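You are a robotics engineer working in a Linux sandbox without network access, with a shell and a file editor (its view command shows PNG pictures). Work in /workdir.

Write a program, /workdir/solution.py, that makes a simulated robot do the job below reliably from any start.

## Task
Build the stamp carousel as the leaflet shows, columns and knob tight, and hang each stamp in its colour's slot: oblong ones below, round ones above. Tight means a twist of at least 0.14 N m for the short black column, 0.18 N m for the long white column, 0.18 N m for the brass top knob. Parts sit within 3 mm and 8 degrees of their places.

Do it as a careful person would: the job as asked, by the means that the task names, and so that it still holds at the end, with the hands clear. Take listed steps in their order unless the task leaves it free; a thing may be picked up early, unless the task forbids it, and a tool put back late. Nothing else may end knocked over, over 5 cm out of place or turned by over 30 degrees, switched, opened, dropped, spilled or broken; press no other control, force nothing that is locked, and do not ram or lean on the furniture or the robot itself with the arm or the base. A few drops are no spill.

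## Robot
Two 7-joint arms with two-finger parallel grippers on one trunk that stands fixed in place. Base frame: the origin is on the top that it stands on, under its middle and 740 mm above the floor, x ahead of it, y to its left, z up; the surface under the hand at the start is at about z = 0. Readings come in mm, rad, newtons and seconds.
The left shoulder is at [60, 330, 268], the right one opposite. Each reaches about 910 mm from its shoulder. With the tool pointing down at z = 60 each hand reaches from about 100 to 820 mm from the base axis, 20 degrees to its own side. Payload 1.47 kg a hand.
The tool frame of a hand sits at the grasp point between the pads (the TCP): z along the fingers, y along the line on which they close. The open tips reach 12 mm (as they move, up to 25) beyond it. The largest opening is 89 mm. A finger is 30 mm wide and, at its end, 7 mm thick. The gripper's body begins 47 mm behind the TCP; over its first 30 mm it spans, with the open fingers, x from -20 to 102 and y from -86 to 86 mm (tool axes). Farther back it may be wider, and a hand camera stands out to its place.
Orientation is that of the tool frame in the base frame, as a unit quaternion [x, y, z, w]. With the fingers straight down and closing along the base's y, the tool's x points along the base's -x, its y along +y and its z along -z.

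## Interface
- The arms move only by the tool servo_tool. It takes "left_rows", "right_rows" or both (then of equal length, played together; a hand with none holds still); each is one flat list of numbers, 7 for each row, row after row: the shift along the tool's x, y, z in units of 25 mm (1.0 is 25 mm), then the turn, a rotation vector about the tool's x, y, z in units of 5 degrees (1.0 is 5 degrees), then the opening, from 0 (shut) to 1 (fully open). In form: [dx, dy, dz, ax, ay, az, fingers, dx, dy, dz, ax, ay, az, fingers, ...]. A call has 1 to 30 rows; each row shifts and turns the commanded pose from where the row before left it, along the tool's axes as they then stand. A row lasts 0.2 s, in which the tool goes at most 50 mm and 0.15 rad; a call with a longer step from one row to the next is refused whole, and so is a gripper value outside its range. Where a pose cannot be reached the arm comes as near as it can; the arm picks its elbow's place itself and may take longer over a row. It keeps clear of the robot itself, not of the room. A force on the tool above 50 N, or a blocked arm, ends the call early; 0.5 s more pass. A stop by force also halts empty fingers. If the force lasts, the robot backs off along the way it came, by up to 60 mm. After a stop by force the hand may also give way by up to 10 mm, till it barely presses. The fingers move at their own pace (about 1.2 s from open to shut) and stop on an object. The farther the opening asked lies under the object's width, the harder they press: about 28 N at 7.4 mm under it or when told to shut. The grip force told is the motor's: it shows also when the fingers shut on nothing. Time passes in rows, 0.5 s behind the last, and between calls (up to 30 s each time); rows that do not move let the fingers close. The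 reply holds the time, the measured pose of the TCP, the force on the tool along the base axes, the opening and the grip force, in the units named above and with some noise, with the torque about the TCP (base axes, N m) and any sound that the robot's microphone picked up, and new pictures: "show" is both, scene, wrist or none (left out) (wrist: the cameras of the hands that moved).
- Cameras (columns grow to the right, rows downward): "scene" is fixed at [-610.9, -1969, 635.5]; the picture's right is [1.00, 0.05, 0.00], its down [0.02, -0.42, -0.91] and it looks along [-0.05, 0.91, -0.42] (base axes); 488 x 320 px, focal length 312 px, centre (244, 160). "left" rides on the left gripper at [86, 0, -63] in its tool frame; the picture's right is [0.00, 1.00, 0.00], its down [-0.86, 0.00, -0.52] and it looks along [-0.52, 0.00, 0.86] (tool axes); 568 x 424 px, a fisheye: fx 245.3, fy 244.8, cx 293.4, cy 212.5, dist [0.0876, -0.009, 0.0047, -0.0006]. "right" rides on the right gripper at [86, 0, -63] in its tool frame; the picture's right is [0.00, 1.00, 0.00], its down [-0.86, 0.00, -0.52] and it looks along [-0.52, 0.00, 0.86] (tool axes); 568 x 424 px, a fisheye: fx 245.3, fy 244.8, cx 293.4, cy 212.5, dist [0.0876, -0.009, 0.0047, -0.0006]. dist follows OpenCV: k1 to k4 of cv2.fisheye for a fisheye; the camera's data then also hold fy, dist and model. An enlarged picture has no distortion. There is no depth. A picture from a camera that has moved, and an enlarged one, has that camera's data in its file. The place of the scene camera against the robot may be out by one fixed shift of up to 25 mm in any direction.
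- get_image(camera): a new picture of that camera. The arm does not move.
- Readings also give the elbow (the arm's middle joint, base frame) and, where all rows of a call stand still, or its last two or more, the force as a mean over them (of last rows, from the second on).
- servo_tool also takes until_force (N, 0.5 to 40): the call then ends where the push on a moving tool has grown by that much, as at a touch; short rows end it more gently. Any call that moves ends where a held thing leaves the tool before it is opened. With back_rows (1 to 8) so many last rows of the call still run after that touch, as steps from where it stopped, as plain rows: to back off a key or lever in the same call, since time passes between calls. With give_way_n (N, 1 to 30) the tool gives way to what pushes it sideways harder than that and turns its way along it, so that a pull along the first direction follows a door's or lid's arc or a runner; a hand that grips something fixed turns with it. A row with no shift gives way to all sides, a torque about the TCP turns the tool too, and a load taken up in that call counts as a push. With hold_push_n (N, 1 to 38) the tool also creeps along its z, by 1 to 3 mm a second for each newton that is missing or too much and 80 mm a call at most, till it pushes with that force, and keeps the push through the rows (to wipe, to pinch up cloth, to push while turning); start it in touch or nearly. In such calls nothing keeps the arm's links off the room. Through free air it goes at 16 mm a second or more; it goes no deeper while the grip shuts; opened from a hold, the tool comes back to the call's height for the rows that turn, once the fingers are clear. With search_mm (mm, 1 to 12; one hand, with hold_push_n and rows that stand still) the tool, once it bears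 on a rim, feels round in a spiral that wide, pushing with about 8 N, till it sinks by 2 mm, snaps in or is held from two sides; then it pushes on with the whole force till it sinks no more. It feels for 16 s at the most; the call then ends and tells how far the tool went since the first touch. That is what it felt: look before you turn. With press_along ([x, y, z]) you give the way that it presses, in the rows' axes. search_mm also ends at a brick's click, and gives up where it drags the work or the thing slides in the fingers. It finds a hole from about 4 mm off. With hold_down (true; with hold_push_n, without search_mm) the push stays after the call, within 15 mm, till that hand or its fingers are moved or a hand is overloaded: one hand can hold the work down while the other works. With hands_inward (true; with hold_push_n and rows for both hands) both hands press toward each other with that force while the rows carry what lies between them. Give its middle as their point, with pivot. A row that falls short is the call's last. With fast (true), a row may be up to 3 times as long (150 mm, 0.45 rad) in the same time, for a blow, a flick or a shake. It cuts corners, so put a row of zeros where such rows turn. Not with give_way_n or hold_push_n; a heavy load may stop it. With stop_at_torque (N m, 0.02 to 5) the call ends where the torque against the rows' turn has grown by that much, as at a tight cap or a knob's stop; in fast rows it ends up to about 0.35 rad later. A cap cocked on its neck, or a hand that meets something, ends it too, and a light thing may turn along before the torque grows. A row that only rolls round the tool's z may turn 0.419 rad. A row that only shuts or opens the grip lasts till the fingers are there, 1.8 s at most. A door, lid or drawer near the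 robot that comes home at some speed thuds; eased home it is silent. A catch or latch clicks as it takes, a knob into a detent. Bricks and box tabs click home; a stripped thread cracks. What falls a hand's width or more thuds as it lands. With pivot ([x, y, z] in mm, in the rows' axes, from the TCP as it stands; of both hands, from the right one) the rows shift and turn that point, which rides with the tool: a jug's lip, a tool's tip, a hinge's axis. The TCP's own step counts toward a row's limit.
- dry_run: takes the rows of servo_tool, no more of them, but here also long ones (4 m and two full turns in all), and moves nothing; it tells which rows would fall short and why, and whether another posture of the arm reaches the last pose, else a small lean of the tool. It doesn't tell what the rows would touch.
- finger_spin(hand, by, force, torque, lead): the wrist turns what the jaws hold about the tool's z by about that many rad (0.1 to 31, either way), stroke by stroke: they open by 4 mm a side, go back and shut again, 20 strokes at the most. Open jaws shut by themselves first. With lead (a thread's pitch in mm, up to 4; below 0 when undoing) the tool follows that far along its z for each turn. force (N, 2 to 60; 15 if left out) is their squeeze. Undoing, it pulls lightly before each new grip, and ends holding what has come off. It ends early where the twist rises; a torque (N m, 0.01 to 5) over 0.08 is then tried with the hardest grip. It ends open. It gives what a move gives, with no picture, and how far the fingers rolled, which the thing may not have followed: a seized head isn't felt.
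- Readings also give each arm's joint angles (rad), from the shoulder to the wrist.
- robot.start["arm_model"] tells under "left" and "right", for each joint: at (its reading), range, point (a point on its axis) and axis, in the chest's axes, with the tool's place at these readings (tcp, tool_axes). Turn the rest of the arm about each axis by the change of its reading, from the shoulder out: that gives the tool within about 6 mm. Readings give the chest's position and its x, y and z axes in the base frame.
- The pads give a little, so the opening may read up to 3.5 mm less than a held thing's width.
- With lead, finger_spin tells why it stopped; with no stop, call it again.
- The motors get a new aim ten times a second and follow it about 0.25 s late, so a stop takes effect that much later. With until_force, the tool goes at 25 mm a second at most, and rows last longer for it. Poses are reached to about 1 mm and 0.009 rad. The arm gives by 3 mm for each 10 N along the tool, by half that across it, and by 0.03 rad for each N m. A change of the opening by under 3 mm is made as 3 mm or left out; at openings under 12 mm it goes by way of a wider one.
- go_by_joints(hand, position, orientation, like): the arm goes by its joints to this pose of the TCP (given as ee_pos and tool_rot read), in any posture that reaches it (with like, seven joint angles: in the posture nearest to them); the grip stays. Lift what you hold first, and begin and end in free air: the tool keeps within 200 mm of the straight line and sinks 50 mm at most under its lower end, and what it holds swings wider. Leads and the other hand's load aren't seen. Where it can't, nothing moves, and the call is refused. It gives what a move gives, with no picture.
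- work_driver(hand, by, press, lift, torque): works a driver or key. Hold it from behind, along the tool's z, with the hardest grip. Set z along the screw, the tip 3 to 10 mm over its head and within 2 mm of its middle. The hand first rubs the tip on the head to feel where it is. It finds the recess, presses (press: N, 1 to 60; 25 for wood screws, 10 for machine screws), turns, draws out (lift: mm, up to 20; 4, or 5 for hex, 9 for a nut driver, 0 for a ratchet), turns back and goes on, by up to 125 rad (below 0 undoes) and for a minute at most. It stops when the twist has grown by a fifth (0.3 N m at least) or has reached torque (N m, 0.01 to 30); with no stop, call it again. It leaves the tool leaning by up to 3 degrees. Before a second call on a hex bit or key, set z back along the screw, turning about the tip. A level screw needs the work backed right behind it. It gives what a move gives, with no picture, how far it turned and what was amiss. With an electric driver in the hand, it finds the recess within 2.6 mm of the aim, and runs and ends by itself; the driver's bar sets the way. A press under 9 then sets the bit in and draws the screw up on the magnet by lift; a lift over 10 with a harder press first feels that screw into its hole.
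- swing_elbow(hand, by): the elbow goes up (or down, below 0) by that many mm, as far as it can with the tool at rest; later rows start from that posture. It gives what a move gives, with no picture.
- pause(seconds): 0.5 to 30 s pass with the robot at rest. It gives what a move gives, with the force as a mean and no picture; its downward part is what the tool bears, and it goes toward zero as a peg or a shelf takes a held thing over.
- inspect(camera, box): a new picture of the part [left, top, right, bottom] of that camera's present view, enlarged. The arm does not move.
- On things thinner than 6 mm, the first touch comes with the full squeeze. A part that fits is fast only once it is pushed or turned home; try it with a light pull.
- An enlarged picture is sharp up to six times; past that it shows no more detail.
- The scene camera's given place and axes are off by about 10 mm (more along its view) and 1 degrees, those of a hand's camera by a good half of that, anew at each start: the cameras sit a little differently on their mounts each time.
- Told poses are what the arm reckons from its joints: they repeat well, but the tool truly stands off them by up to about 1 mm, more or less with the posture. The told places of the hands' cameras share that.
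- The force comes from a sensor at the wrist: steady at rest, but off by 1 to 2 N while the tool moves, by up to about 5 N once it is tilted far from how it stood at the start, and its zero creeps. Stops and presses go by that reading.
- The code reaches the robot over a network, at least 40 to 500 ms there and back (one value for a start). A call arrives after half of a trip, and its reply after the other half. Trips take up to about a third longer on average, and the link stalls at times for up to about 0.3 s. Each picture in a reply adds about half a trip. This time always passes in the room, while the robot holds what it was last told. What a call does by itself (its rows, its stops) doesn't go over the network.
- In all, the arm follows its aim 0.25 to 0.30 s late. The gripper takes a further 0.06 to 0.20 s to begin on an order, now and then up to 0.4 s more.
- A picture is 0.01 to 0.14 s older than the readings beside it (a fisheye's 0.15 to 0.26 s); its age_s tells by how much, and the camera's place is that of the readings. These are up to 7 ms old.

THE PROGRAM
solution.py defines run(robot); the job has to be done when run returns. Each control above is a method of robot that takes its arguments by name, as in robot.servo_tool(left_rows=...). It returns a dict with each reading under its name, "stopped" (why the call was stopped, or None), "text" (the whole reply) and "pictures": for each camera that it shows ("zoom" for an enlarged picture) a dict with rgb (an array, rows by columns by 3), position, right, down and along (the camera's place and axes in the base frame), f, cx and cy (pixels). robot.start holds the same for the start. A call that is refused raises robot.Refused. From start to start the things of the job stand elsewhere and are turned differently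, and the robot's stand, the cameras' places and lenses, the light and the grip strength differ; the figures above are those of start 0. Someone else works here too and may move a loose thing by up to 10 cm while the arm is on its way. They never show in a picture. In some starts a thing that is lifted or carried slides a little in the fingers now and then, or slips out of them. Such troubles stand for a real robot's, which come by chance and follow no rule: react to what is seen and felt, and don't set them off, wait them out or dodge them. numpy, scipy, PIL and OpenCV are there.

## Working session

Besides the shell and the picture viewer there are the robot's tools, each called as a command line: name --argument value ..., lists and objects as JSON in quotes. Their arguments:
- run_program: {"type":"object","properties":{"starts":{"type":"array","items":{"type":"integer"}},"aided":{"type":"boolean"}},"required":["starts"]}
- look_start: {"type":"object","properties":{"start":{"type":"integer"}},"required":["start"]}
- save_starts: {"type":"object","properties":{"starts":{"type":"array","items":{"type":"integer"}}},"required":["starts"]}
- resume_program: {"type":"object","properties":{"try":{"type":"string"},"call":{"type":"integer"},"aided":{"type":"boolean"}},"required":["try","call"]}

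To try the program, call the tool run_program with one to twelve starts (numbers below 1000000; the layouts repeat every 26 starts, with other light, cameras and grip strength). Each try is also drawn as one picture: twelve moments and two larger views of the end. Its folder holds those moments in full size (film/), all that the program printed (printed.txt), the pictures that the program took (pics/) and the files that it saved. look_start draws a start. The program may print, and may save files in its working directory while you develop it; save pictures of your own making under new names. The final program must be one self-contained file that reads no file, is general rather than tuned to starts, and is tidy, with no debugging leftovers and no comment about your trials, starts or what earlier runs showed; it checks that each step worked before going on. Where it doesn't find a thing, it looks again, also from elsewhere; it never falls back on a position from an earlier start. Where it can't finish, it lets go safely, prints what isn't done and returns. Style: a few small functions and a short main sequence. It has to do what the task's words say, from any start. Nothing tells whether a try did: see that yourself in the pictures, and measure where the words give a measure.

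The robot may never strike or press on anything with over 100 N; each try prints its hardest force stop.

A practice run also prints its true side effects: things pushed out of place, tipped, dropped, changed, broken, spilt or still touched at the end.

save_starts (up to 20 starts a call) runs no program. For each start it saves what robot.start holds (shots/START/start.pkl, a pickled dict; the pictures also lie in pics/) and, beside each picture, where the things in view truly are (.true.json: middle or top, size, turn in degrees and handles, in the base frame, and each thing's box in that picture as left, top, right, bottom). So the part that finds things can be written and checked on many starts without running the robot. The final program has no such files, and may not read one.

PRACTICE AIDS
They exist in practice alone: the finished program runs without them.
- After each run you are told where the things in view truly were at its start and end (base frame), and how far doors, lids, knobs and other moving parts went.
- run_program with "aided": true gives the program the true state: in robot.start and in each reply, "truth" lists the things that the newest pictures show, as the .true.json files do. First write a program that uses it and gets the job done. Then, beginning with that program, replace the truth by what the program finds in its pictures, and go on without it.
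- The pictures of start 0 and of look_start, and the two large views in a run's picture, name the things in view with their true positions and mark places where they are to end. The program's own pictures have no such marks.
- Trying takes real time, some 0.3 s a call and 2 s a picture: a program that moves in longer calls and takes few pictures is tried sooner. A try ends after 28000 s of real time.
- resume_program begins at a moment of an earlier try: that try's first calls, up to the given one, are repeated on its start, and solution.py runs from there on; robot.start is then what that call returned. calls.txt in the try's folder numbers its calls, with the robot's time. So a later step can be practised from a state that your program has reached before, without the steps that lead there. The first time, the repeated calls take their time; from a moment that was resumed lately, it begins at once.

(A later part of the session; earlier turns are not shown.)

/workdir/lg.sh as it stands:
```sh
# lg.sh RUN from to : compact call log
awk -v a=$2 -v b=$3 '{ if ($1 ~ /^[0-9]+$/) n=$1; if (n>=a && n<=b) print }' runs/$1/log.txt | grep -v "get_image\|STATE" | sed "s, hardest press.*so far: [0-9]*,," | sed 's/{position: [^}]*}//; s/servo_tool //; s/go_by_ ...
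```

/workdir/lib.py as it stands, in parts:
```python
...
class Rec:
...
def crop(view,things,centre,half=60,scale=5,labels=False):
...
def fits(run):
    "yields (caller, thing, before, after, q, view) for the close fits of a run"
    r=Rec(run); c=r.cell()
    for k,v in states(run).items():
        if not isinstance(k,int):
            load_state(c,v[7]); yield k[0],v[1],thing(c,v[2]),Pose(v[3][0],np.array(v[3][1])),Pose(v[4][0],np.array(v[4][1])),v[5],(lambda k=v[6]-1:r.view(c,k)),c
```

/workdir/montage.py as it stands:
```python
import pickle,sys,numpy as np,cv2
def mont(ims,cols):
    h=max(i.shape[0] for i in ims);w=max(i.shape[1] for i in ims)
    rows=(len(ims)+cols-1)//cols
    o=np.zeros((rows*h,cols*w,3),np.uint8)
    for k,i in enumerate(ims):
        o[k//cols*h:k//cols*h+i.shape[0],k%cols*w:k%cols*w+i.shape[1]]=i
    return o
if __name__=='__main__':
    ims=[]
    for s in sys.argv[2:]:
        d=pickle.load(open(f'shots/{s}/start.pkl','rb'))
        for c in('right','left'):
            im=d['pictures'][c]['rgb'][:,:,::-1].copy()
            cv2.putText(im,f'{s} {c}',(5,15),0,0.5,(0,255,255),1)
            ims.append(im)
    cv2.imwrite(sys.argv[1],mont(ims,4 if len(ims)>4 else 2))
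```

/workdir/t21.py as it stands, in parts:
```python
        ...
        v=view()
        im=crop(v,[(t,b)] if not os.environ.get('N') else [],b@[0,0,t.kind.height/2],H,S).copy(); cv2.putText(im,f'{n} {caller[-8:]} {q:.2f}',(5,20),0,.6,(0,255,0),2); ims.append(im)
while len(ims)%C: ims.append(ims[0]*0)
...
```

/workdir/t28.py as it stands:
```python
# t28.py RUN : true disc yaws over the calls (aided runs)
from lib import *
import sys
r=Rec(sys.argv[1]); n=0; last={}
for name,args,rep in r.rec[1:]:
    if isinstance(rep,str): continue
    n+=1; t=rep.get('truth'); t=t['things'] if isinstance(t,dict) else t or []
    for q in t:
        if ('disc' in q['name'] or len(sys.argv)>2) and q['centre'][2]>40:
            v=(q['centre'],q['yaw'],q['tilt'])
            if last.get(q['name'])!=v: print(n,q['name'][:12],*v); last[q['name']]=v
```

run_program --starts '[70,75,77,56,66,52,79,57]' --aided true

```text
start 70: the program ran to its end; ended at 1584 s after 700 calls; force stops 0; side effects: none; picture: runs/042_start70/film.png
truly, at the start (base frame, mm): large slotted disc middle [285.0, 471.0, 8.0], turned -97.0 degrees; red oblong stamp middle [242.0, 9.0, 33.0], turned -3.0 degrees; orange oblong stamp middle [295.0, 289.0, 33.0], turned 3.0 degrees; yellow oblong stamp middle [368.0, -212.0, 33.0], turned 36.0 degrees; green oblong stamp middle [360.0, -73.0, 33.0], turned -139.0 degrees; teal oblong stamp middle [280.0, -197.0, 33.0], turned 77.0 degrees; blue oblong stamp middle [461.0, 244.0, 33.0], turned -49.0 degrees; purple oblong stamp middle [434.0, 107.0, 33.0], turned 25.0 degrees; black oblong stamp middle [423.0, 46.0, 33.0], turned 6.0 degrees; small slotted disc middle [565.0, 512.0, 8.0], turned 95.0 degrees; red round stamp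 middle [197.0, -261.0, 33.0], turned 62.0 degrees; white round stamp middle [334.0, 22.0, 33.0], turned -28.0 degrees; green round stamp middle [156.0, -37.0, 33.0], turned -176.0 degrees; yellow round stamp middle [253.0, -299.0, 33.0], turned -116.0 degrees; blue round stamp middle [536.0, -221.0, 33.0], turned -45.0 degrees; black round stamp middle [481.0, 45.0, 33.0], turned 17.0 degrees
truly, at the end (base frame, mm): large slotted disc middle [317.0, 161.0, 94.0], turned -90.0 degrees; red oblong stamp middle [317.0, 84.0, 79.0], turned 0.0 degrees; orange oblong stamp middle [369.0, 109.0, 79.0], turned 46.0 degrees; yellow oblong stamp middle [391.0, 161.0, 79.0], turned 90.0 degrees; green oblong stamp middle [369.0, 213.0, 79.0], turned 135.0 degrees; teal oblong stamp middle [317.0, 236.0, 79.0], turned 180.0 degrees; blue oblong stamp middle [265.0, 214.0, 79.0], turned -134.0 degrees; purple oblong stamp middle [243.0, 161.0, 79.0], turned -91.0 degrees; black oblong stamp middle [263.0, 109.0, 79.0], turned -46.0 degrees; small slotted disc middle [317.0, 160.0, 184.0], turned -85.0 degrees; red round stamp middle [321.0, 111.0, 169.0], turned 54.0 degrees; white round stamp middle [361.0, 140.0, 169.0], turned 11.0 degrees; green round stamp middle [358.0, 188.0, 169.0], turned 164.0 degrees; yellow round stamp middle [313.0, 210.0, 169.0], turned 88.0 degrees; blue round stamp middle [272.0, 182.0, 169.0], turned -56.0 degrees; black round stamp middle [275.0, 133.0, 169.0], turned -110.0 degrees
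[700] The carousel is built and all stamps hang in their slots.

start 75: the program ran to its end; ended at 1711 s after 721 calls; force stops 0; side effects: none; picture: runs/042_start75/film.png
truly, at the start (base frame, mm): large slotted disc middle [257.0, 396.0, 8.0], turned 42.0 degrees; red oblong stamp middle [465.0, -283.0, 33.0], turned 127.0 degrees; orange oblong stamp middle [485.0, 267.0, 33.0], turned -119.0 degrees; yellow oblong stamp middle [455.0, -28.0, 33.0], turned -86.0 degrees; green oblong stamp middle [215.0, -348.0, 33.0], turned -108.0 degrees; teal oblong stamp middle [144.0, 47.0, 33.0], turned -143.0 degrees; blue oblong stamp middle [259.0, -157.0, 33.0], turned -96.0 degrees; purple oblong stamp middle [332.0, -264.0, 33.0], turned 20.0 degrees; black oblong stamp middle [259.0, -262.0, 33.0], turned 45.0 degrees; small slotted disc middle [585.0, 441.0, 8.0], turned -139.0 degrees; red round stamp middle [328.0, -136.0, 33.0], turned -130.0 degrees; white round stamp middle [91.0, -207.0, 33.0], turned -142.0 degrees; green round stamp middle [542.0, -157.0, 33.0], turned 157.0 degrees; yellow round stamp middle [446.0, -136.0, 33.0], turned -134.0 degrees; blue round stamp middle [487.0, 122.0, 33.0], turned -13.0 degrees; black round stamp middle [161.0, -132.0, 33.0], turned -156.0 degrees
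truly, at the end (base frame, mm): large slotted disc middle [317.0, 111.0, 94.0], turned -91.0 degrees; red oblong stamp middle [317.0, 37.0, 79.0], turned 1.0 degrees; orange oblong stamp middle [369.0, 58.0, 79.0], turned 43.0 degrees; yellow oblong stamp middle [391.0, 109.0, 79.0], turned 88.0 degrees; green oblong stamp middle [371.0, 162.0, 79.0], turned 134.0 degrees; teal oblong stamp middle [319.0, 185.0, 79.0], turned 180.0 degrees; blue oblong stamp middle [266.0, 165.0, 79.0], turned -136.0 degrees; purple oblong stamp middle [243.0, 113.0, 79.0], turned -91.0 degrees; black oblong stamp middle [265.0, 59.0, 79.0], turned -45.0 degrees; small slotted disc middle [316.0, 111.0, 184.0], turned -93.0 degrees; red round stamp middle [314.0, 63.0, 169.0], turned 100.0 degrees; white round stamp middle [358.0, 85.0, 169.0], turned 94.0 degrees; green round stamp middle [361.0, 134.0, 169.0], turned -76.0 degrees; yellow round stamp middle [320.0, 161.0, 169.0], turned -58.0 degrees; blue round stamp middle [275.0, 138.0, 169.0], turned -155.0 degrees; black round stamp middle [272.0, 89.0, 169.0], turned 98.0 degrees
[333] Trying again: there is no free way for the left arm.
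[334] Trying again: there is no free way for the left arm.
[335] Trying again: there is no free way for the left arm.
[719] The carousel is built and all stamps hang in their slots.

start 77: the program ran to its end; ended at 1577 s after 708 calls; force stops 0; side effects: none; picture: runs/042_start77/film.png
truly, at the start (base frame, mm): large slotted disc middle [308.0, 397.0, 8.0], turned 179.0 degrees; red oblong stamp middle [528.0, -108.0, 33.0], turned 10.0 degrees; orange oblong stamp middle [120.0, 201.0, 33.0], turned 37.0 degrees; yellow oblong stamp middle [364.0, -80.0, 33.0], turned 164.0 degrees; green oblong stamp middle [195.0, 172.0, 33.0], turned 36.0 degrees; teal oblong stamp middle [74.0, 57.0, 33.0], turned 129.0 degrees; blue oblong stamp middle [178.0, -110.0, 33.0], turned -29.0 degrees; purple oblong stamp middle [464.0, 17.0, 33.0], turned 126.0 degrees; black oblong stamp middle [340.0, -258.0, 33.0], turned 52.0 degrees; small slotted disc middle [588.0, 479.0, 8.0], turned 107.0 degrees; red round stamp middle [516.0, -193.0, 33.0], turned -119.0 degrees; white round stamp middle [259.0, -256.0, 33.0], turned 45.0 degrees; green round stamp middle [287.0, -107.0, 33.0], turned -20.0 degrees; yellow round stamp middle [443.0, -116.0, 33.0], turned -66.0 degrees; blue round stamp middle [306.0, -358.0, 33.0], turned 43.0 degrees; black round stamp middle [323.0, -15.0, 33.0], turned -57.0 degrees
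truly, at the end (base frame, mm): large slotted disc middle [318.0, 112.0, 94.0], turned -90.0 degrees; red oblong stamp middle [317.0, 37.0, 79.0], turned -2.0 degrees; orange oblong stamp middle [370.0, 59.0, 79.0], turned 47.0 degrees; yellow oblong stamp middle [393.0, 112.0, 79.0], turned 90.0 degrees; green oblong stamp middle [372.0, 164.0, 79.0], turned 135.0 degrees; teal oblong stamp middle [318.0, 186.0, 79.0], turned -180.0 degrees; blue oblong stamp middle [265.0, 164.0, 79.0], turned -136.0 degrees; purple oblong stamp middle [244.0, 111.0, 79.0], turned -87.0 degrees; black oblong stamp middle [266.0, 60.0, 79.0], turned -44.0 degrees; small slotted disc middle [317.0, 112.0, 184.0], turned -89.0 degrees; red round stamp middle [319.0, 63.0, 169.0], turned 135.0 degrees; white round stamp middle [360.0, 88.0, 169.0], turned 103.0 degrees; green round stamp middle [359.0, 138.0, 169.0], turned -17.0 degrees; yellow round stamp middle [316.0, 161.0, 169.0], turned 9.0 degrees; blue round stamp middle [274.0, 136.0, 169.0], turned -146.0 degrees; black round stamp middle [275.0, 87.0, 169.0], turned 74.0 degrees
truly, parts that move: first tall cupboard door turns from 0 (shut) to 90 (open) degrees: 0 at the start, 0 to 0 on the way, 0 at the end
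[708] The carousel is built and all stamps hang in their slots.

start 56: the program ran to its end; ended at 1598 s after 781 calls; force stops 0; side effects: none; picture: runs/042_start56/film.png
truly, at the start (base frame, mm): large slotted disc middle [251.0, 469.0, 8.0], turned 33.0 degrees; red oblong stamp middle [336.0, -18.0, 33.0], turned 150.0 degrees; orange oblong stamp middle [124.0, 100.0, 33.0], turned -27.0 degrees; yellow oblong stamp middle [432.0, 184.0, 33.0], turned 121.0 degrees; green oblong stamp middle [166.0, -276.0, 33.0], turned 121.0 degrees; teal oblong stamp middle [403.0, -347.0, 33.0], turned -168.0 degrees; blue oblong stamp middle [263.0, 3.0, 33.0], turned -4.0 degrees; purple oblong stamp middle [250.0, -167.0, 33.0], turned 143.0 degrees; black oblong stamp middle [478.0, -219.0, 33.0], turned 23.0 degrees; small slotted disc middle [589.0, 523.0, 8.0], turned 108.0 degrees; red round stamp middle [398.0, -116.0, 33.0], turned -141.0 degrees; white round stamp middle [464.0, -59.0, 33.0], turned 96.0 degrees; green round stamp middle [53.0, -125.0, 33.0], turned -87.0 degrees; yellow round stamp middle [389.0, -181.0, 33.0], turned -129.0 degrees; blue round stamp middle [447.0, 69.0, 33.0], turned -79.0 degrees; black round stamp middle [312.0, -177.0, 33.0], turned 9.0 degrees
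truly, at the end (base frame, mm): large slotted disc middle [318.0, 111.0, 94.0], turned -91.0 degrees; red oblong stamp middle [317.0, 37.0, 79.0], turned 0.0 degrees; orange oblong stamp middle [370.0, 58.0, 79.0], turned 44.0 degrees; yellow oblong stamp middle [393.0, 110.0, 79.0], turned 89.0 degrees; green oblong stamp middle [371.0, 163.0, 79.0], turned 131.0 degrees; teal oblong stamp middle [320.0, 185.0, 79.0], turned 178.0 degrees; blue oblong stamp middle [267.0, 165.0, 79.0], turned -136.0 degrees; purple oblong stamp middle [244.0, 113.0, 79.0], turned -91.0 degrees; black oblong stamp middle [264.0, 60.0, 79.0], turned -46.0 degrees; small slotted disc middle [318.0, 111.0, 184.0], turned -87.0 degrees; red round stamp middle [321.0, 62.0, 169.0], turned -79.0 degrees; white round stamp middle [362.0, 89.0, 169.0], turned 50.0 degrees; green round stamp middle [359.0, 138.0, 169.0], turned 125.0 degrees; yellow round stamp middle [315.0, 160.0, 169.0], turned -45.0 degrees; blue round stamp middle [275.0, 134.0, 169.0], turned 108.0 degrees; black round stamp middle [277.0, 83.0, 169.0], turned -5.0 degrees
[556] Trying again: the red round stamp slipped out of the fingers.
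[718] Trying again: the black round stamp slipped out of the fingers.
[781] The carousel is built and all stamps hang in their slots.

start 66: the program ran to its end; ended at 1589 s after 799 calls; force stops 0; side effects: none; picture: runs/042_start66/film.png
truly, at the start (base frame, mm): large slotted disc middle [224.0, 395.0, 8.0], turned 90.0 degrees; red oblong stamp middle [90.0, -438.0, 33.0], turned -9.0 degrees; orange oblong stamp middle [386.0, -164.0, 33.0], turned -76.0 degrees; yellow oblong stamp middle [329.0, -126.0, 33.0], turned 0.0 degrees; green oblong stamp middle [320.0, 127.0, 33.0], turned 110.0 degrees; teal oblong stamp middle [95.0, -21.0, 33.0], turned -34.0 degrees; blue oblong stamp middle [224.0, -365.0, 33.0], turned -115.0 degrees; purple oblong stamp middle [469.0, -168.0, 33.0], turned -151.0 degrees; black oblong stamp middle [531.0, -321.0, 33.0], turned 76.0 degrees; small slotted disc middle [577.0, 378.0, 8.0], turned 146.0 degrees; red round stamp middle [439.0, -386.0, 33.0], turned -90.0 degrees; white round stamp middle [205.0, -293.0, 33.0], turned 47.0 degrees; green round stamp middle [310.0, -356.0, 33.0], turned 99.0 degrees; yellow round stamp middle [116.0, -104.0, 33.0], turned -124.0 degrees; blue round stamp middle [367.0, -379.0, 33.0], turned -11.0 degrees; black round stamp middle [291.0, -241.0, 33.0], turned -164.0 degrees
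truly, at the end (base frame, mm): large slotted disc middle [319.0, 12.0, 94.0], turned -90.0 degrees; red oblong stamp middle [318.0, -62.0, 79.0], turned 1.0 degrees; orange oblong stamp middle [370.0, -41.0, 79.0], turned 44.0 degrees; yellow oblong stamp middle [393.0, 12.0, 79.0], turned 90.0 degrees; green oblong stamp middle [371.0, 64.0, 79.0], turned 134.0 degrees; teal oblong stamp middle [319.0, 86.0, 79.0], turned -178.0 degrees; blue oblong stamp middle [267.0, 65.0, 79.0], turned -135.0 degrees; purple oblong stamp middle [243.0, 13.0, 79.0], turned -91.0 degrees; black oblong stamp middle [266.0, -41.0, 79.0], turned -45.0 degrees; small slotted disc middle [317.0, 12.0, 184.0], turned -91.0 degrees; red round stamp middle [317.0, -37.0, 169.0], turned -172.0 degrees; white round stamp middle [359.0, -13.0, 169.0], turned 3.0 degrees; green round stamp middle [360.0, 37.0, 169.0], turned 148.0 degrees; yellow round stamp middle [318.0, 61.0, 169.0], turned -72.0 degrees; blue round stamp middle [275.0, 37.0, 169.0], turned 156.0 degrees; black round stamp middle [275.0, -12.0, 169.0], turned -8.0 degrees
truly, parts that move: first tall cupboard door turns from 0 (shut) to 90 (open) degrees: 0 at the start, 0 to 0 on the way, 0 at the end
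[439] Trying again: the black oblong stamp does not seem to sit right.
[655] Trying again: the yellow round stamp slipped out of the fingers.
[683] Trying again: the yellow round stamp slipped out of the fingers.
[799] The carousel is built and all stamps hang in their slots.

start 52: the program ran to its end; ended at 1710 s after 758 calls; force stops 0; side effects: none; picture: runs/042_start52/film.png
truly, at the start (base frame, mm): large slotted disc middle [194.0, 517.0, 8.0], turned -128.0 degrees; red oblong stamp middle [79.0, 60.0, 33.0], turned -107.0 degrees; orange oblong stamp middle [349.0, -295.0, 33.0], turned -59.0 degrees; yellow oblong stamp middle [367.0, -161.0, 33.0], turned 12.0 degrees; green oblong stamp middle [427.0, 137.0, 33.0], turned 111.0 degrees; teal oblong stamp middle [129.0, -18.0, 33.0], turned 89.0 degrees; blue oblong stamp middle [422.0, -30.0, 33.0], turned 171.0 degrees; purple oblong stamp middle [484.0, 156.0, 33.0], turned 71.0 degrees; black oblong stamp middle [360.0, -6.0, 33.0], turned 145.0 degrees; small slotted disc middle [515.0, 570.0, 8.0], turned -177.0 degrees; red round stamp middle [418.0, 49.0, 33.0], turned 71.0 degrees; white round stamp middle [451.0, -136.0, 33.0], turned 93.0 degrees; green round stamp middle [254.0, -218.0, 33.0], turned 131.0 degrees; blue round stamp middle [139.0, 100.0, 33.0], turned 73.0 degrees; black round stamp middle [238.0, -161.0, 33.0], turned -39.0 degrees; short black column middle [479.0, 285.0, 13.0], turned 100.0 degrees
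truly, at the end (base frame, mm): large slotted disc middle [318.0, 162.0, 94.0], turned -90.0 degrees; red oblong stamp middle [318.0, 88.0, 79.0], turned 0.0 degrees; orange oblong stamp middle [370.0, 109.0, 79.0], turned 43.0 degrees; yellow oblong stamp middle [393.0, 160.0, 79.0], turned 89.0 degrees; green oblong stamp middle [371.0, 213.0, 79.0], turned 136.0 degrees; teal oblong stamp middle [318.0, 236.0, 79.0], turned -180.0 degrees; blue oblong stamp middle [267.0, 215.0, 79.0], turned -136.0 degrees; purple oblong stamp middle [244.0, 163.0, 79.0], turned -91.0 degrees; black oblong stamp middle [266.0, 110.0, 79.0], turned -46.0 degrees; small slotted disc middle [318.0, 162.0, 184.0], turned -92.0 degrees; red round stamp middle [316.0, 113.0, 169.0], turned 16.0 degrees; white round stamp middle [360.0, 136.0, 169.0], turned -163.0 degrees; green round stamp middle [362.0, 185.0, 169.0], turned -128.0 degrees; yellow round stamp middle [320.0, 211.0, 169.0], turned -80.0 degrees; blue round stamp middle [277.0, 189.0, 169.0], turned -54.0 degrees; black round stamp middle [275.0, 138.0, 169.0], turned 96.0 degrees
[533] Trying again: the white round stamp slipped out of the fingers.
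[758] The carousel is built and all stamps hang in their slots.

start 79: the program ran to its end; ended at 1863 s after 774 calls; force stops 0; side effects: none; picture: runs/042_start79/film.png
truly, at the start (base frame, mm): large slotted disc middle [295.0, 473.0, 8.0], turned -118.0 degrees; red oblong stamp middle [123.0, -36.0, 33.0], turned -24.0 degrees; orange oblong stamp middle [442.0, 76.0, 33.0], turned 100.0 degrees; yellow oblong stamp middle [260.0, -85.0, 33.0], turned -120.0 degrees; green oblong stamp middle [491.0, -315.0, 33.0], turned 133.0 degrees; teal oblong stamp middle [370.0, -64.0, 33.0], turned -118.0 degrees; blue oblong stamp middle [447.0, -44.0, 33.0], turned 39.0 degrees; purple oblong stamp middle [143.0, -253.0, 33.0], turned -85.0 degrees; black oblong stamp middle [280.0, -206.0, 33.0], turned 23.0 degrees; small slotted disc middle [613.0, 575.0, 8.0], turned -93.0 degrees; red round stamp middle [310.0, -11.0, 33.0], turned 13.0 degrees; white round stamp middle [464.0, 11.0, 33.0], turned 73.0 degrees; green round stamp middle [149.0, -193.0, 33.0], turned -128.0 degrees; yellow round stamp middle [341.0, -339.0, 33.0], turned 155.0 degrees; blue round stamp middle [208.0, 232.0, 33.0], turned -107.0 degrees; black round stamp middle [260.0, -359.0, 33.0], turned 3.0 degrees
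truly, at the end (base frame, mm): large slotted disc middle [318.0, 112.0, 94.0], turned -90.0 degrees; red oblong stamp middle [318.0, 37.0, 79.0], turned 0.0 degrees; orange oblong stamp middle [370.0, 60.0, 79.0], turned 45.0 degrees; yellow oblong stamp middle [392.0, 112.0, 79.0], turned 91.0 degrees; green oblong stamp middle [370.0, 164.0, 79.0], turned 135.0 degrees; teal oblong stamp middle [317.0, 186.0, 79.0], turned -180.0 degrees; blue oblong stamp middle [265.0, 164.0, 79.0], turned -135.0 degrees; purple oblong stamp middle [244.0, 111.0, 79.0], turned -90.0 degrees; black oblong stamp middle [265.0, 59.0, 79.0], turned -45.0 degrees; small slotted disc middle [319.0, 112.0, 184.0], turned -91.0 degrees; red round stamp middle [317.0, 63.0, 169.0], turned -131.0 degrees; white round stamp middle [360.0, 86.0, 169.0], turned 97.0 degrees; green round stamp middle [362.0, 136.0, 169.0], turned 39.0 degrees; yellow round stamp middle [319.0, 162.0, 169.0], turned -117.0 degrees; blue round stamp middle [276.0, 137.0, 169.0], turned -148.0 degrees; black round stamp middle [275.0, 89.0, 169.0], turned 175.0 degrees
truly, parts that move: first tall cupboard door turns from 0 (shut) to 90 (open) degrees: 0 at the start, 0 to 0 on the way, 0 at the end
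[553] Trying again: the brass knob is not where it was.
[774] The carousel is built and all stamps hang in their slots.

start 57: the program ran to its end; ended at 1996 s after 1029 calls; force stops 0; side effects: none; picture: runs/042_start57/film.png
truly, at the start (base frame, mm): large slotted disc middle [1.0, 523.0, 8.0], turned 69.0 degrees; red oblong stamp middle [150.0, -271.0, 33.0], turned -6.0 degrees; orange oblong stamp middle [222.0, -110.0, 33.0], turned 150.0 degrees; yellow oblong stamp middle [230.0, -226.0, 33.0], turned -119.0 degrees; green oblong stamp middle [125.0, -178.0, 33.0], turned -130.0 degrees; teal oblong stamp middle [305.0, 91.0, 33.0], turned -69.0 degrees; purple oblong stamp middle [45.0, 165.0, 33.0], turned -81.0 degrees; black oblong stamp middle [277.0, -56.0, 33.0], turned -176.0 degrees; small slotted disc middle [330.0, 519.0, 8.0], turned -44.0 degrees; red round stamp middle [106.0, 45.0, 33.0], turned -15.0 degrees; white round stamp middle [358.0, -163.0, 33.0], turned -59.0 degrees; green round stamp middle [286.0, -331.0, 33.0], turned 168.0 degrees; yellow round stamp middle [217.0, -8.0, 33.0], turned -126.0 degrees; blue round stamp middle [168.0, -45.0, 33.0], turned -95.0 degrees; black round stamp middle [105.0, -96.0, 33.0], turned 45.0 degrees; short black column middle [234.0, 288.0, 13.0], turned -26.0 degrees
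truly, at the end (base frame, mm): large slotted disc middle [183.0, 140.0, 94.0], turned -88.0 degrees; red oblong stamp middle [186.0, 66.0, 79.0], turned 1.0 degrees; orange oblong stamp middle [237.0, 89.0, 79.0], turned 46.0 degrees; yellow oblong stamp middle [258.0, 141.0, 79.0], turned 91.0 degrees; green oblong stamp middle [235.0, 194.0, 79.0], turned 135.0 degrees; teal oblong stamp middle [182.0, 215.0, 79.0], turned -152.0 degrees; blue oblong stamp middle [130.0, 192.0, 79.0], turned -130.0 degrees; purple oblong stamp middle [109.0, 139.0, 79.0], turned -89.0 degrees; black oblong stamp middle [132.0, 87.0, 79.0], turned -45.0 degrees; small slotted disc middle [183.0, 140.0, 184.0], turned -85.0 degrees; red round stamp middle [187.0, 90.0, 169.0], turned 170.0 degrees; white round stamp middle [227.0, 119.0, 169.0], turned -113.0 degrees; green round stamp middle [223.0, 168.0, 169.0], turned -53.0 degrees; yellow round stamp middle [178.0, 188.0, 169.0], turned 1.0 degrees; blue round stamp middle [138.0, 161.0, 169.0], turned 146.0 degrees; black round stamp middle [143.0, 112.0, 169.0], turned -44.0 degrees
truly, parts that move: first tall cupboard door turns from 0 (shut) to 90 (open) degrees: 0 at the start, 0 to 0 on the way, 0 at the end
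[48] Trying again: stopped (right hand): the arm was blocked; the commanded pose is now the measured one.
[165] Trying again: the short black column slipped out of the fingers.
[221] Trying again: the short black column is not where it was.
[372] Trying again: the long white column slipped out of the fingers.
[607] Trying again: the teal oblong stamp does not seem to sit right.
[732] Trying again: stopped (right hand): the arm was blocked; the commanded pose is now the measured one.
[748] Trying again: stopped (right hand): the arm was blocked; the commanded pose is now the measured one.
[1027] The carousel is built and all stamps hang in their slots.
```

```bash
cd /workdir && W=230 sh lg.sh 042_start57 42 52; echo ...; W=230 sh lg.sh 042_start57 726 750
```

```text
44 68.9 go R  p[408.9,-239.7,300.1] F[0.0,0.0,0.2] w88.8 dq0.02 j[0.24,-0.4,0.02,2.23,0.01,1.32,1.56]
47 73.3 go R  p[124.9,-263.0,400.9] F[-0.2,0.2,-0.3] w88.8 dq0.00 j[0.79,-1.2,0.0,2.3,0.0,2.04,-0.4]
48 76.3 go R  p[218.8,-30.9,295.7] F[-0.2,0.1,0.0] w88.8 dq0.89 j[0.97,-0.47,0.09,2.29,0.04,1.34,-1.47] the right forearm leant on something, up to 61 N stopped (right hand):the arm was blocked; the commanded pose is now the measu
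# !! Trying again:stopped (right hand):the arm was blocked; the commanded pose is now the measured one.
# == back_off 
49 77.3 R {n:2,d:[0.0,-0.0,-40.0],o:89} p[218.9,-30.9,336.1] F[-0.1,0.2,0.0] w88.8
50 78.3 L {n:2,d:[34.1,-0.2,-3.7],o:89} p[217.2,573.9,359.2] F[0.1,0.2,0.3] w88.8
51 79.3 R {n:2,d:[-7.0,-49.1,-23.6],o:89} p[196.4,-74.2,360.1] F[-0.5,0.0,0.0] w88.8
...
726 1403.8 R {uf:3,n:2,d:[0.0,-0.0,34.2],o:34} p[288.9,-131.6,72.8] F[0.4,1.1,0.6] w35.6
# fit check_target purple oblong stamp q0.85 d[0.1 0.5 0. ] w[-0.   0.   0.5] at[ 289.2 -134.9    0. ]
729 1406.6 R {n:1,o:0} p[288.9,-131.3,73.1] F[0.1,1.2,0.6] w21.9
730 1408.0 R {n:4,d:[-38.5,0.0,-75.8],o:0} p[289.1,-132.0,157.6] F[0.2,1.2,0.5] w21.9
# == seat purple oblong stamp right
731 1412.1 go R  p[220.3,22.1,302.0] F[0.5,1.1,0.4] w21.9 dq0.04 j[1.21,-0.38,0.05,2.23,-0.22,1.22,-1.8] the right forearm leant on something, up to 17 N
732 1413.1 go R  p[219.1,27.8,297.8] F[0.6,0.9,0.1] w21.9 dq0.94 j[1.22,-0.37,0.05,2.25,-0.23,1.19,-1.84] the right forearm leant on something, up to 35 N stopped (right hand):the arm was blocked; the commanded pose is now the mea
# !! Trying again:stopped (right hand):the arm was blocked; the commanded pose is now the measured one.
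# == back_off 
733 1414.1 R {n:2,d:[0.0,-0.0,-40.0],o:0} p[210.0,26.7,336.9] F[0.5,0.9,0.2] w21.9 the right forearm leant on something, up to 29 N
# == seat purple oblong stamp right
734 1417.4 go R  p[74.0,127.3,164.1] F[0.2,0.7,0.0] w21.9 dq0.05 j[1.48,-0.17,0.05,2.62,-0.28,0.25,-2.71] the right forearm leant on something, up to 36 N
# fit check_hold purple oblong stamp q0.79 d[ 0.  -0.5  0. ] w[-0.2 -0.  -0.3] at[ 74.4 133.9  91.2]
# fit check_carousel large disc q0.67 d[0.2 0.4 0. ] w[0.  0.  0.2] at[182.9 141.7  86. ]
737 1419.8 R {n:1,d:[-0.0,0.6,0.0],o:0} p[73.6,128.2,164.3] F[0.7,0.9,0.3] w21.9
738 1421.7 R {uf:3,n:2,d:[14.0,0.0,27.7],o:0} p[73.6,127.4,133.2] F[0.4,0.9,0.2] w21.9
739 1424.9 R {uf:4,n:13,d:[-7.4,-29.3,3.8],o:0} p[104.4,129.9,133.2] F[0.4,1.0,0.4] w21.9
740 1426.8 R {uf:2.5,n:8,d:[-2.2,-8.7,1.1],o:0} p[108.4,130.0,133.0] F[-0.1,1.0,0.4] w21.9 TOUCH6
741 1427.8 R {uf:6,n:1,d:[4.7,0.7,8.8],o:0} p[108.3,129.8,123.7] F[0.1,1.1,0.2] w21.9
742 1429.4 R {uf:2.5,n:4,d:[2.7,0.0,5.4],o:0} p[107.6,130.1,118.9] F[0.3,1.0,0.9] w21.9 TOUCH4
743 1430.6 R {n:1,o:31} p[107.6,130.0,118.8] F[0.4,0.9,0.6] w30.5
# == check_seat purple oblong stamp
746 1433.0 R {n:2,d:[0.0,-0.0,-51.0],o:31} p[103.0,107.2,164.8] F[0.4,0.6,0.0] w30.5
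# fit find_on_carousel purple oblong stamp q0.86 d[-0.2 -0.7 -0.4] w[-1.2  0.1 -0.2] at[108.3 138.5  45.6]
# == take black oblong stamp right at [276.3 -54.3   0. ] open 40 hold axis [0.0, 0.0, -1.0] d 0
747 1434.3 R {n:1,o:40} p[102.9,107.6,164.8] F[0.4,1.2,0.3] w39.7
748 1436.3 go R  p[180.7,82.5,231.3] F[0.5,0.9,0.4] w39.7 dq0.47 j[1.27,-0.36,0.04,2.51,-0.1,0.65,-2.3] the right forearm leant on something, up to 40 N stopped (right hand):the arm was blocked; the commanded pose is now the measu
# !! Trying again:stopped (right hand):the arm was blocked; the commanded pose is now the measured one.
# == back_off 
749 1438.0 R {n:2,d:[-0.0,-0.0,-40.0],o:40} p[167.9,90.4,232.2] F[0.4,1.2,0.5] w39.7 the right forearm leant on something, up to 47 N stopped in row 2 (right hand):the arm was blocked (forearm on something outside); the commanded 
# == take black oblong stamp right at [276.3 -54.3   0. ] open 40 hold axis [0.0, 0.0, -1.0] d 0
750 1438.9 R {n:1,o:40} p[168.0,90.4,232.2] F[0.6,0.8,0.4] w39.7
```

```bash
cd /workdir && W=200 sh lg.sh 042_start57 590 680 | grep -v "pause\| go " | head -70; python3 t28.py 042_start57 all | grep "teal" | head -30
```

```text
590 1173.4 L {n:1,d:[-0.8,0.8,-0.4],o:34} p[312.7,9.3,73.5] F[0.0,0.6,-0.1] w35.6
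591 1174.8 L {n:1,o:0} p[312.8,9.3,73.4] F[0.0,0.7,0.0] w21.9
592 1176.2 L {n:4,d:[38.5,-0.0,-75.8],o:0} p[311.9,10.2,157.6] F[0.0,0.7,-0.8] w21.9
# == seat teal oblong stamp left
# fit check_hold teal oblong stamp q0.80 d[0.  0.3 0. ] w[ 0.1 -0.  -0.2] at[177.5 250.7  91.3]
# fit check_carousel large disc q0.73 d[-0.3 -0.4  0. ] w[0.  0.  0.7] at[182.5 140.9  86. ]
598 1186.9 L {n:1,d:[0.0,-0.3,0.0],o:0} p[183.1,250.1,164.6] F[-0.1,0.8,-0.3] w21.9
599 1188.8 L {uf:3,n:2,d:[-14.0,0.0,27.6],o:0} p[183.1,249.9,133.2] F[0.0,0.7,-0.2] w21.9
600 1192.0 L {uf:4,n:13,d:[-1.3,-30.5,-0.6],o:0} p[183.9,219.3,132.4] F[0.0,0.8,-0.4] w21.9
601 1194.2 L {uf:2.5,n:8,d:[-0.4,-9.0,-0.2],o:0} p[184.0,213.7,132.6] F[0.1,1.7,0.0] w21.9 TOUCH8
602 1195.3 L {uf:6,n:1,d:[-4.5,0.7,8.9],o:0} p[184.4,215.0,123.1] F[-0.3,0.7,-0.4] w21.9
603 1196.8 L {uf:2.5,n:4,d:[-2.7,-0.0,5.4],o:0} p[183.6,214.8,119.5] F[-0.4,1.0,0.5] w21.9 TOUCH4
604 1197.8 L {n:1,o:31} p[183.6,214.8,119.4] F[0.0,0.9,-0.1] w30.5
# == check_seat teal oblong stamp
607 1200.2 L {n:2,d:[0.0,-0.0,-51.0],o:31} p[207.2,215.1,165.1] F[-0.2,0.5,0.4] w30.5
# fit find_on_carousel teal oblong stamp q0.92 d[ 0.2  0.4 -0.1] w[-1.4 -1.  -6. ] at[178.8 216.5  45.9]
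# !! Trying again:the teal oblong stamp does not seem to sit right.
# == back_off 
608 1201.2 L {n:2,d:[-0.0,0.0,-40.0],o:31} p[225.2,215.0,200.6] F[-0.2,0.4,0.0] w30.5
# == find_carousel 
609 1202.7 L {n:4,d:[53.8,0.4,-106.5],o:31} p[225.1,215.5,320.5] F[-0.2,0.7,-0.1] w30.5
610 1203.5 R {n:1,o:31} p[312.4,-281.0,355.9] F[0.5,0.7,0.2] w30.8
# fit settle large disc q0.69 d[ 0.  -0.1  0. ] w[0.  0.  0.9] at[182.7 141.3  86. ]
# fit find_carousel large disc q0.74 d[-0. -0.  0.] w[ 0.  0. -0.] at[182.8 141.3  86. ]
# == locate teal oblong stamp
# fit find_on_carousel teal oblong stamp q0.91 d[-0.8  1.7 -0.4] w[  1.    0.9 -12.8] at[176.2 214.9  45.6]
# == take teal oblong stamp left at [176.2 214.9  45.6] open 34 hold axis [0.45, 0.0, -0.89] d 120
636 1243.8 L {n:1,o:34} p[258.3,140.7,213.0] F[-0.2,0.4,-0.1] w33.5
# fit check_target teal oblong stamp q0.95 d[1.3 0.8 0. ] w[ 0.   0.  -8.8] at[177.5 215.6  45.6]
641 1253.5 L {n:2,d:[-1.2,-2.8,-0.6],o:34,w:[-4.0,-0.0,8.0]} p[198.3,217.5,149.0] F[0.1,0.5,-0.1] w33.5
642 1255.5 L {uf:3,n:2,d:[-0.0,-0.0,34.2],o:34} p[183.0,216.1,118.9] F[0.0,1.0,0.5] w33.5
# fit check_target teal oblong stamp q0.86 d[0.2 0.  0. ] w[ 0.   0.  -0.8] at[177.7 215.6  45.6]
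645 1258.2 L {n:1,o:0} p[183.1,216.0,119.3] F[0.0,0.2,1.4] w21.9
646 1259.2 L {n:2,d:[6.3,0.0,-12.5],o:0} p[182.9,216.3,132.7] F[-0.1,0.5,-0.4] w21.9
647 1260.9 L {n:5,d:[-0.8,35.5,-0.4],o:0} p[181.2,251.4,132.4] F[0.1,0.5,-0.3] w21.9
648 1262.3 L {n:4,d:[14.0,0.0,-27.6],o:0} p[180.9,251.6,163.4] F[-0.1,0.5,-0.5] w21.9
# == seat teal oblong stamp left
# fit check_hold teal oblong stamp q0.55 d[0.  0.2 0. ] w[ 0.3  0.  -0.6] at[175.8 249.5  91.3]
# fit check_carousel large disc q0.74 d[-0.1 -0.1  0. ] w[0. 0. 0.] at[182.6 141.2  86. ]
653 1266.8 L {n:1,d:[0.0,-0.3,0.0],o:0,w:[-0.0,-0.0,1.0]} p[180.4,252.7,164.8] F[-0.2,0.6,-0.4] w21.9
654 1268.7 L {uf:3,n:2,d:[-14.0,-0.1,27.7],o:0} p[179.5,252.7,134.0] F[-0.1,0.7,-0.2] w21.9
655 1271.9 L {uf:4,n:13,d:[13.6,-26.5,6.8],o:0} p[182.5,222.6,133.3] F[0.0,0.6,-0.4] w21.9
656 1274.1 L {uf:2.5,n:8,d:[4.0,-7.8,2.0],o:0} p[182.9,216.8,133.2] F[-0.2,1.3,-0.1] w21.9 TOUCH8
657 1275.1 L {uf:6,n:1,d:[-4.8,0.6,8.8],o:0} p[182.9,217.2,123.4] F[0.0,0.6,-0.1] w21.9
658 1276.7 L {uf:2.5,n:4,d:[-2.7,0.0,5.3],o:0} p[183.3,217.0,119.4] F[-0.1,0.6,0.3] w21.9 TOUCH4
659 1277.9 L {n:1,o:31} p[182.7,217.9,119.2] F[0.0,0.6,-0.1] w30.5
# == check_seat teal oblong stamp
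662 1280.3 L {n:2,d:[0.0,-0.0,-51.0],o:31} p[201.7,230.3,165.3] F[-0.1,0.5,0.0] w30.8
# fit find_on_carousel teal oblong stamp q0.90 d[ 1.7  0.5 -0.1] w[-1.2 -0.5  0.5] at[179.1 216.3  45.9]
# == take blue oblong stamp right at [ -32.5 -116.2    0. ] open 34 hold axis [0.26, 0.0, -0.97] d 90
664 1291.5 R {n:1,o:34} p[312.4,-281.0,355.9] F[0.6,0.8,0.5] w33.5
# fit check_target blue oblong stamp q0.75 d[ 0. -1.  0.] w[0. 0. 1.] at[ -32.5 -117.2    0. ]
675 1316.3 R {n:1,d:[0.6,1.0,0.2],o:34,w:[0.0,-0.0,-1.0]} p[-40.8,-110.8,107.6] F[0.7,1.1,0.5] w33.5
676 1318.4 R {uf:3,n:2,d:[-0.0,0.0,37.1],o:34} p[-34.2,-117.5,72.0] F[0.6,1.2,0.7] w33.5
# fit check_target blue oblong stamp q0.77 d[-0.1  0.2  0. ] w[ 0.   0.  -0.8] at[ -32.5 -117.     0. ]
679 1321.2 R {n:1,o:0} p[-34.1,-117.4,72.2] F[0.4,1.5,0.7] w21.9
680 1322.6 R {n:4,d:[21.9,-0.0,-82.1],o:0} p[-33.5,-116.7,157.6] F[0.8,1.3,0.5] w21.9
# == set_down blue oblong stamp right
308 teal oblong  [305.0, 91.0, 118.0] -69.0 1
309 teal oblong  [316.0, 13.0, 118.0] 39.0 0
310 teal oblong  [317.0, 13.0, 118.0] 39.0 0
312 teal oblong  [316.0, 13.0, 54.0] 39.0 0
592 teal oblong  [316.0, 13.0, 117.0] 39.0 1
593 teal oblong  [275.0, 212.0, 297.0] -64.0 47
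594 teal oblong  [235.0, 247.0, 207.0] -134.0 33
595 teal oblong  [177.0, 250.0, 124.0] -178.0 0
599 teal oblong  [177.0, 250.0, 93.0] -178.0 0
600 teal oblong  [178.0, 219.0, 92.0] -178.0 0
601 teal oblong  [178.0, 214.0, 92.0] -178.0 0
602 teal oblong  [179.0, 215.0, 82.0] -178.0 0
603 teal oblong  [178.0, 215.0, 79.0] -178.0 0
642 teal oblong  [178.0, 215.0, 78.0] -178.0 0
645 teal oblong  [178.0, 215.0, 79.0] -179.0 0
646 teal oblong  [178.0, 216.0, 92.0] -179.0 0
647 teal oblong  [176.0, 251.0, 92.0] -178.0 0
648 teal oblong  [176.0, 251.0, 123.0] -179.0 0
649 teal oblong  [175.0, 250.0, 183.0] -164.0 0
650 teal oblong  [176.0, 250.0, 124.0] -149.0 0
653 teal oblong  [176.0, 250.0, 124.0] -150.0 0
654 teal oblong  [175.0, 250.0, 93.0] -150.0 0
655 teal oblong  [178.0, 220.0, 93.0] -150.0 0
656 teal oblong  [179.0, 214.0, 92.0] -150.0 0
657 teal oblong  [179.0, 214.0, 83.0] -150.0 0
658 teal oblong  [179.0, 214.0, 79.0] -150.0 0
659 teal oblong  [179.0, 215.0, 79.0] -150.0 0
713 teal oblong  [178.0, 215.0, 79.0] -150.0 0
769 teal oblong  [179.0, 215.0, 79.0] -150.0 0
770 teal oblong  [178.0, 215.0, 79.0] -150.0 0Traceback (most recent call last):
  File "/workdir/t28.py", line 10, in <module>
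    v=(q['centre'],q['yaw'],q['tilt'])
                   ~^^^^^^^
KeyError: 'yaw'
```

```bash
cd /workdir && grep -n "teal" runs/042_start57/log.txt | cut -c1-60 | tail -12; python3 - <<'EOF'
from lib import *
ims=[]
for n,caller,t,a,b,q,view,c in fits('042_start57'):
    if 'teal' in t.name and n>600:
        v=view(); im=crop(v,[(t,b)],b@[0,0,25],62,3).copy(); cv2.putText(im,f'{n} {caller[-8:]} {q:.2f}',(5,20),0,.6,(0,255,0),2); ims.append(im)
while len(ims)%3: ims.append(ims[0]*0)
cv2.imwrite('v/a.png',np.vstack([np.hstack(ims[k:k+3]) for k in range(0,len(ims),3)]))
EOF
cat t46.py
```

```text
690:# == check_seat teal oblong stamp
693:# fit find_on_carousel teal oblong stamp q0.92 d[ 0.2  0
694:# !! Trying again: the teal oblong stamp does not seem t
712:# == locate teal oblong stamp
722:# fit find_on_carousel teal oblong stamp q0.91 d[-0.8  1
724:# == take teal oblong stamp left at [176.2 214.9  45.6] 
729:# fit check_target teal oblong stamp q0.95 d[1.3 0.8 0. 
733:# fit check_target teal oblong stamp q0.86 d[0.2 0.  0. 
739:# == seat teal oblong stamp left
743:# fit check_hold teal oblong stamp q0.55 d[0.  0.2 0. ] 
752:# == check_seat teal oblong stamp
755:# fit find_on_carousel teal oblong stamp q0.90 d[ 1.7  0
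from lib import *
import re
for d in sorted(glob.glob('runs/0[23]*')):
    if not os.path.exists(d+'/states.pkl'): continue
    rec=pickle.load(open(d+'/rec.pkl','rb')); S=[v for k,v in states(d[5:]).items() if isinstance(k,int)]
    if not S or 'arm_model' not in rec[0][2]: continue
    c=Cell(Dummy(rec[0][2])); c.middle=np.array(S[0]['middle']); n=0; lo=[]; F=furniture(c.middle)
    for name,args,rep in rec[1:]:
        if isinstance(rep,str): continue
        n+=1
        if 'left_ee_pos' not in rep: continue
        c.reply=rep
        for h in c.hands:
            if h.name+'_rows' in args or args.get('hand')==h.name:
                tool,near,far=h.arm.body(h.q); b=np.vstack([near[8:],far]); g=np.array([Solids([f]).gap(b) for f in F[1:4]+MAST[:1]]); k,j=np.unravel_index(g.argmin(),g.shape)
                if 'leant' in rep['text']: print(d[5:],n,'LEANT',round(g.min()),k,j,h.q.round(2).tolist(),re.findall(r'the \w+ \w+ leant.*? N',rep['text']))
                else: lo.append((round(g.min()),int(k),int(j),n))
    print(d[5:],sorted(lo)[:2])
```

View /workdir/v/a.png

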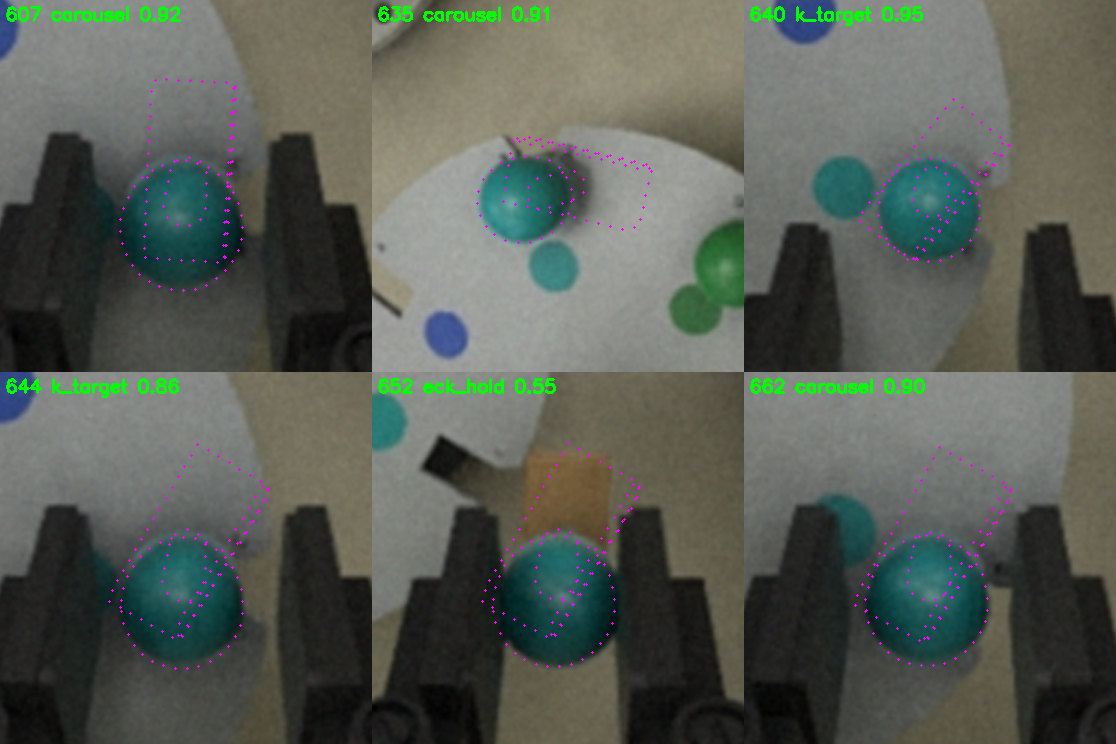

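```bash
cd /workdir && sed -i "s/furniture(c.middle)/furniture(c.middle,None)/; s/runs\/0\[23\]\*/runs\/0[34]*/" t46.py && python3 t46.py | grep "LEANT\|start57\|start31" | cut -c1-170; python3 - <<'EOF'
from lib import *
r=Rec('042_start57'); T={}
for name,args,rep in r.rec:
    if isinstance(rep,str): continue
    t=rep.get('truth'); t=t['things'] if isinstance(t,dict) else t or []
    for q in t: T.setdefault(q['name'],q)
for k,q in T.items():
    if not any(w in k for w in('stamp','disc','column','knob')): print(q)
EOF
```

```text
032_start34 150 LEANT -14 1 8 [0.65, -0.87, -0.95, 3.06, -0.74, 0.56, 0.24] ['the left forearm leant on something, up to 92 N']
032_start34 151 LEANT -3 1 8 [0.61, -0.83, -0.89, 3.07, -0.66, 0.52, 0.19] ['the left forearm leant on something, up to 38 N']
033_start31 [(6, 2, 14, 247), (6, 2, 14, 248)]
034_start31 [(7, 2, 2, 461), (8, 2, 2, 452)]
034_start39 1 LEANT -6 1 8 [0.42, -0.63, 0.18, 2.22, 0.1, 1.54, -2.58] ['the left forearm leant on something, up to 35 N']
041_start50 1 LEANT -4 1 8 [0.19, -0.62, -0.1, 2.22, -0.06, 1.53, -3.03] ['the left forearm leant on something, up to 66 N']
042_start57 48 LEANT 22 2 2 [0.97, -0.47, 0.09, 2.29, 0.04, 1.34, -1.47] ['the right forearm leant on something, up to 61 N']
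042_start57 185 LEANT 35 2 6 [0.24, -0.13, -0.02, 2.9, -0.0, 0.37, 1.27] ['the right forearm leant on something, up to 34 N']
042_start57 188 LEANT 35 2 6 [0.24, -0.13, -0.02, 2.91, -0.0, 0.37, 1.27] ['the right forearm leant on something, up to 31 N']
042_start57 189 LEANT 35 2 6 [0.24, -0.14, -0.02, 2.91, -0.01, 0.36, 1.28] ['the right forearm leant on something, up to 17 N']
042_start57 190 LEANT 52 2 14 [0.23, -0.47, -0.01, 2.85, -0.0, 0.75, 1.28] ['the right forearm leant on something, up to 5 N']
042_start57 731 LEANT 12 2 2 [1.21, -0.38, 0.05, 2.23, -0.22, 1.22, -1.8] ['the right forearm leant on something, up to 17 N']
042_start57 732 LEANT 12 2 2 [1.22, -0.37, 0.05, 2.25, -0.23, 1.19, -1.84] ['the right forearm leant on something, up to 35 N']
042_start57 733 LEANT 12 2 2 [1.23, -0.39, 0.07, 2.15, -0.22, 1.3, -1.84] ['the right forearm leant on something, up to 29 N']
042_start57 734 LEANT 12 3 15 [1.48, -0.17, 0.05, 2.62, -0.28, 0.25, -2.71] ['the right forearm leant on something, up to 36 N']
042_start57 748 LEANT 12 2 2 [1.27, -0.36, 0.04, 2.51, -0.1, 0.65, -2.3] ['the right forearm leant on something, up to 40 N']
042_start57 749 LEANT 13 2 2 [1.28, -0.34, 0.06, 2.48, -0.1, 0.67, -2.28] ['the right forearm leant on something, up to 47 N']
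042_start57 [(10, 2, 2, 668), (10, 3, 16, 672)]
042_start66 1 LEANT -16 1 8 [0.9, -0.8, -0.55, 2.2, -0.38, 1.66, -2.68] ['the left forearm leant on something, up to 21 N']
042_start66 2 LEANT 219 3 1 [1.02, -0.68, -0.32, 2.22, -0.2, 1.58, -2.37] ['the left forearm leant on something, up to 9 N']
{'name': 'carousel foot', 'centre': [183.0, 140.0, 17.0], 'size': [150.0, 150.0, 33.0], 'yaw': -88.0, 'tilt': 0, 'foot_top_z': [0.0, 33.0]}
{'name': 'carousel leaflet', 'centre': [482.0, 142.0, 133.0], 'size': [420.0, 193.0, 265.0], 'yaw': -90.0, 'tilt': 0, 'foot_top_z': [0.0, 265.0]}
{'name': 'first tall cupboard door', 'centre': [159.0, -607.0, 292.0], 'handles': [[120.0, -742.0, 335.0]], 'moves': 'turns', 'axis': [0.0, 0.0, -1.0], 'pivot': [151.0, -444.0, 260.0], 'now': 0.0, 'shut_open': [0.0, 90.0]}
```

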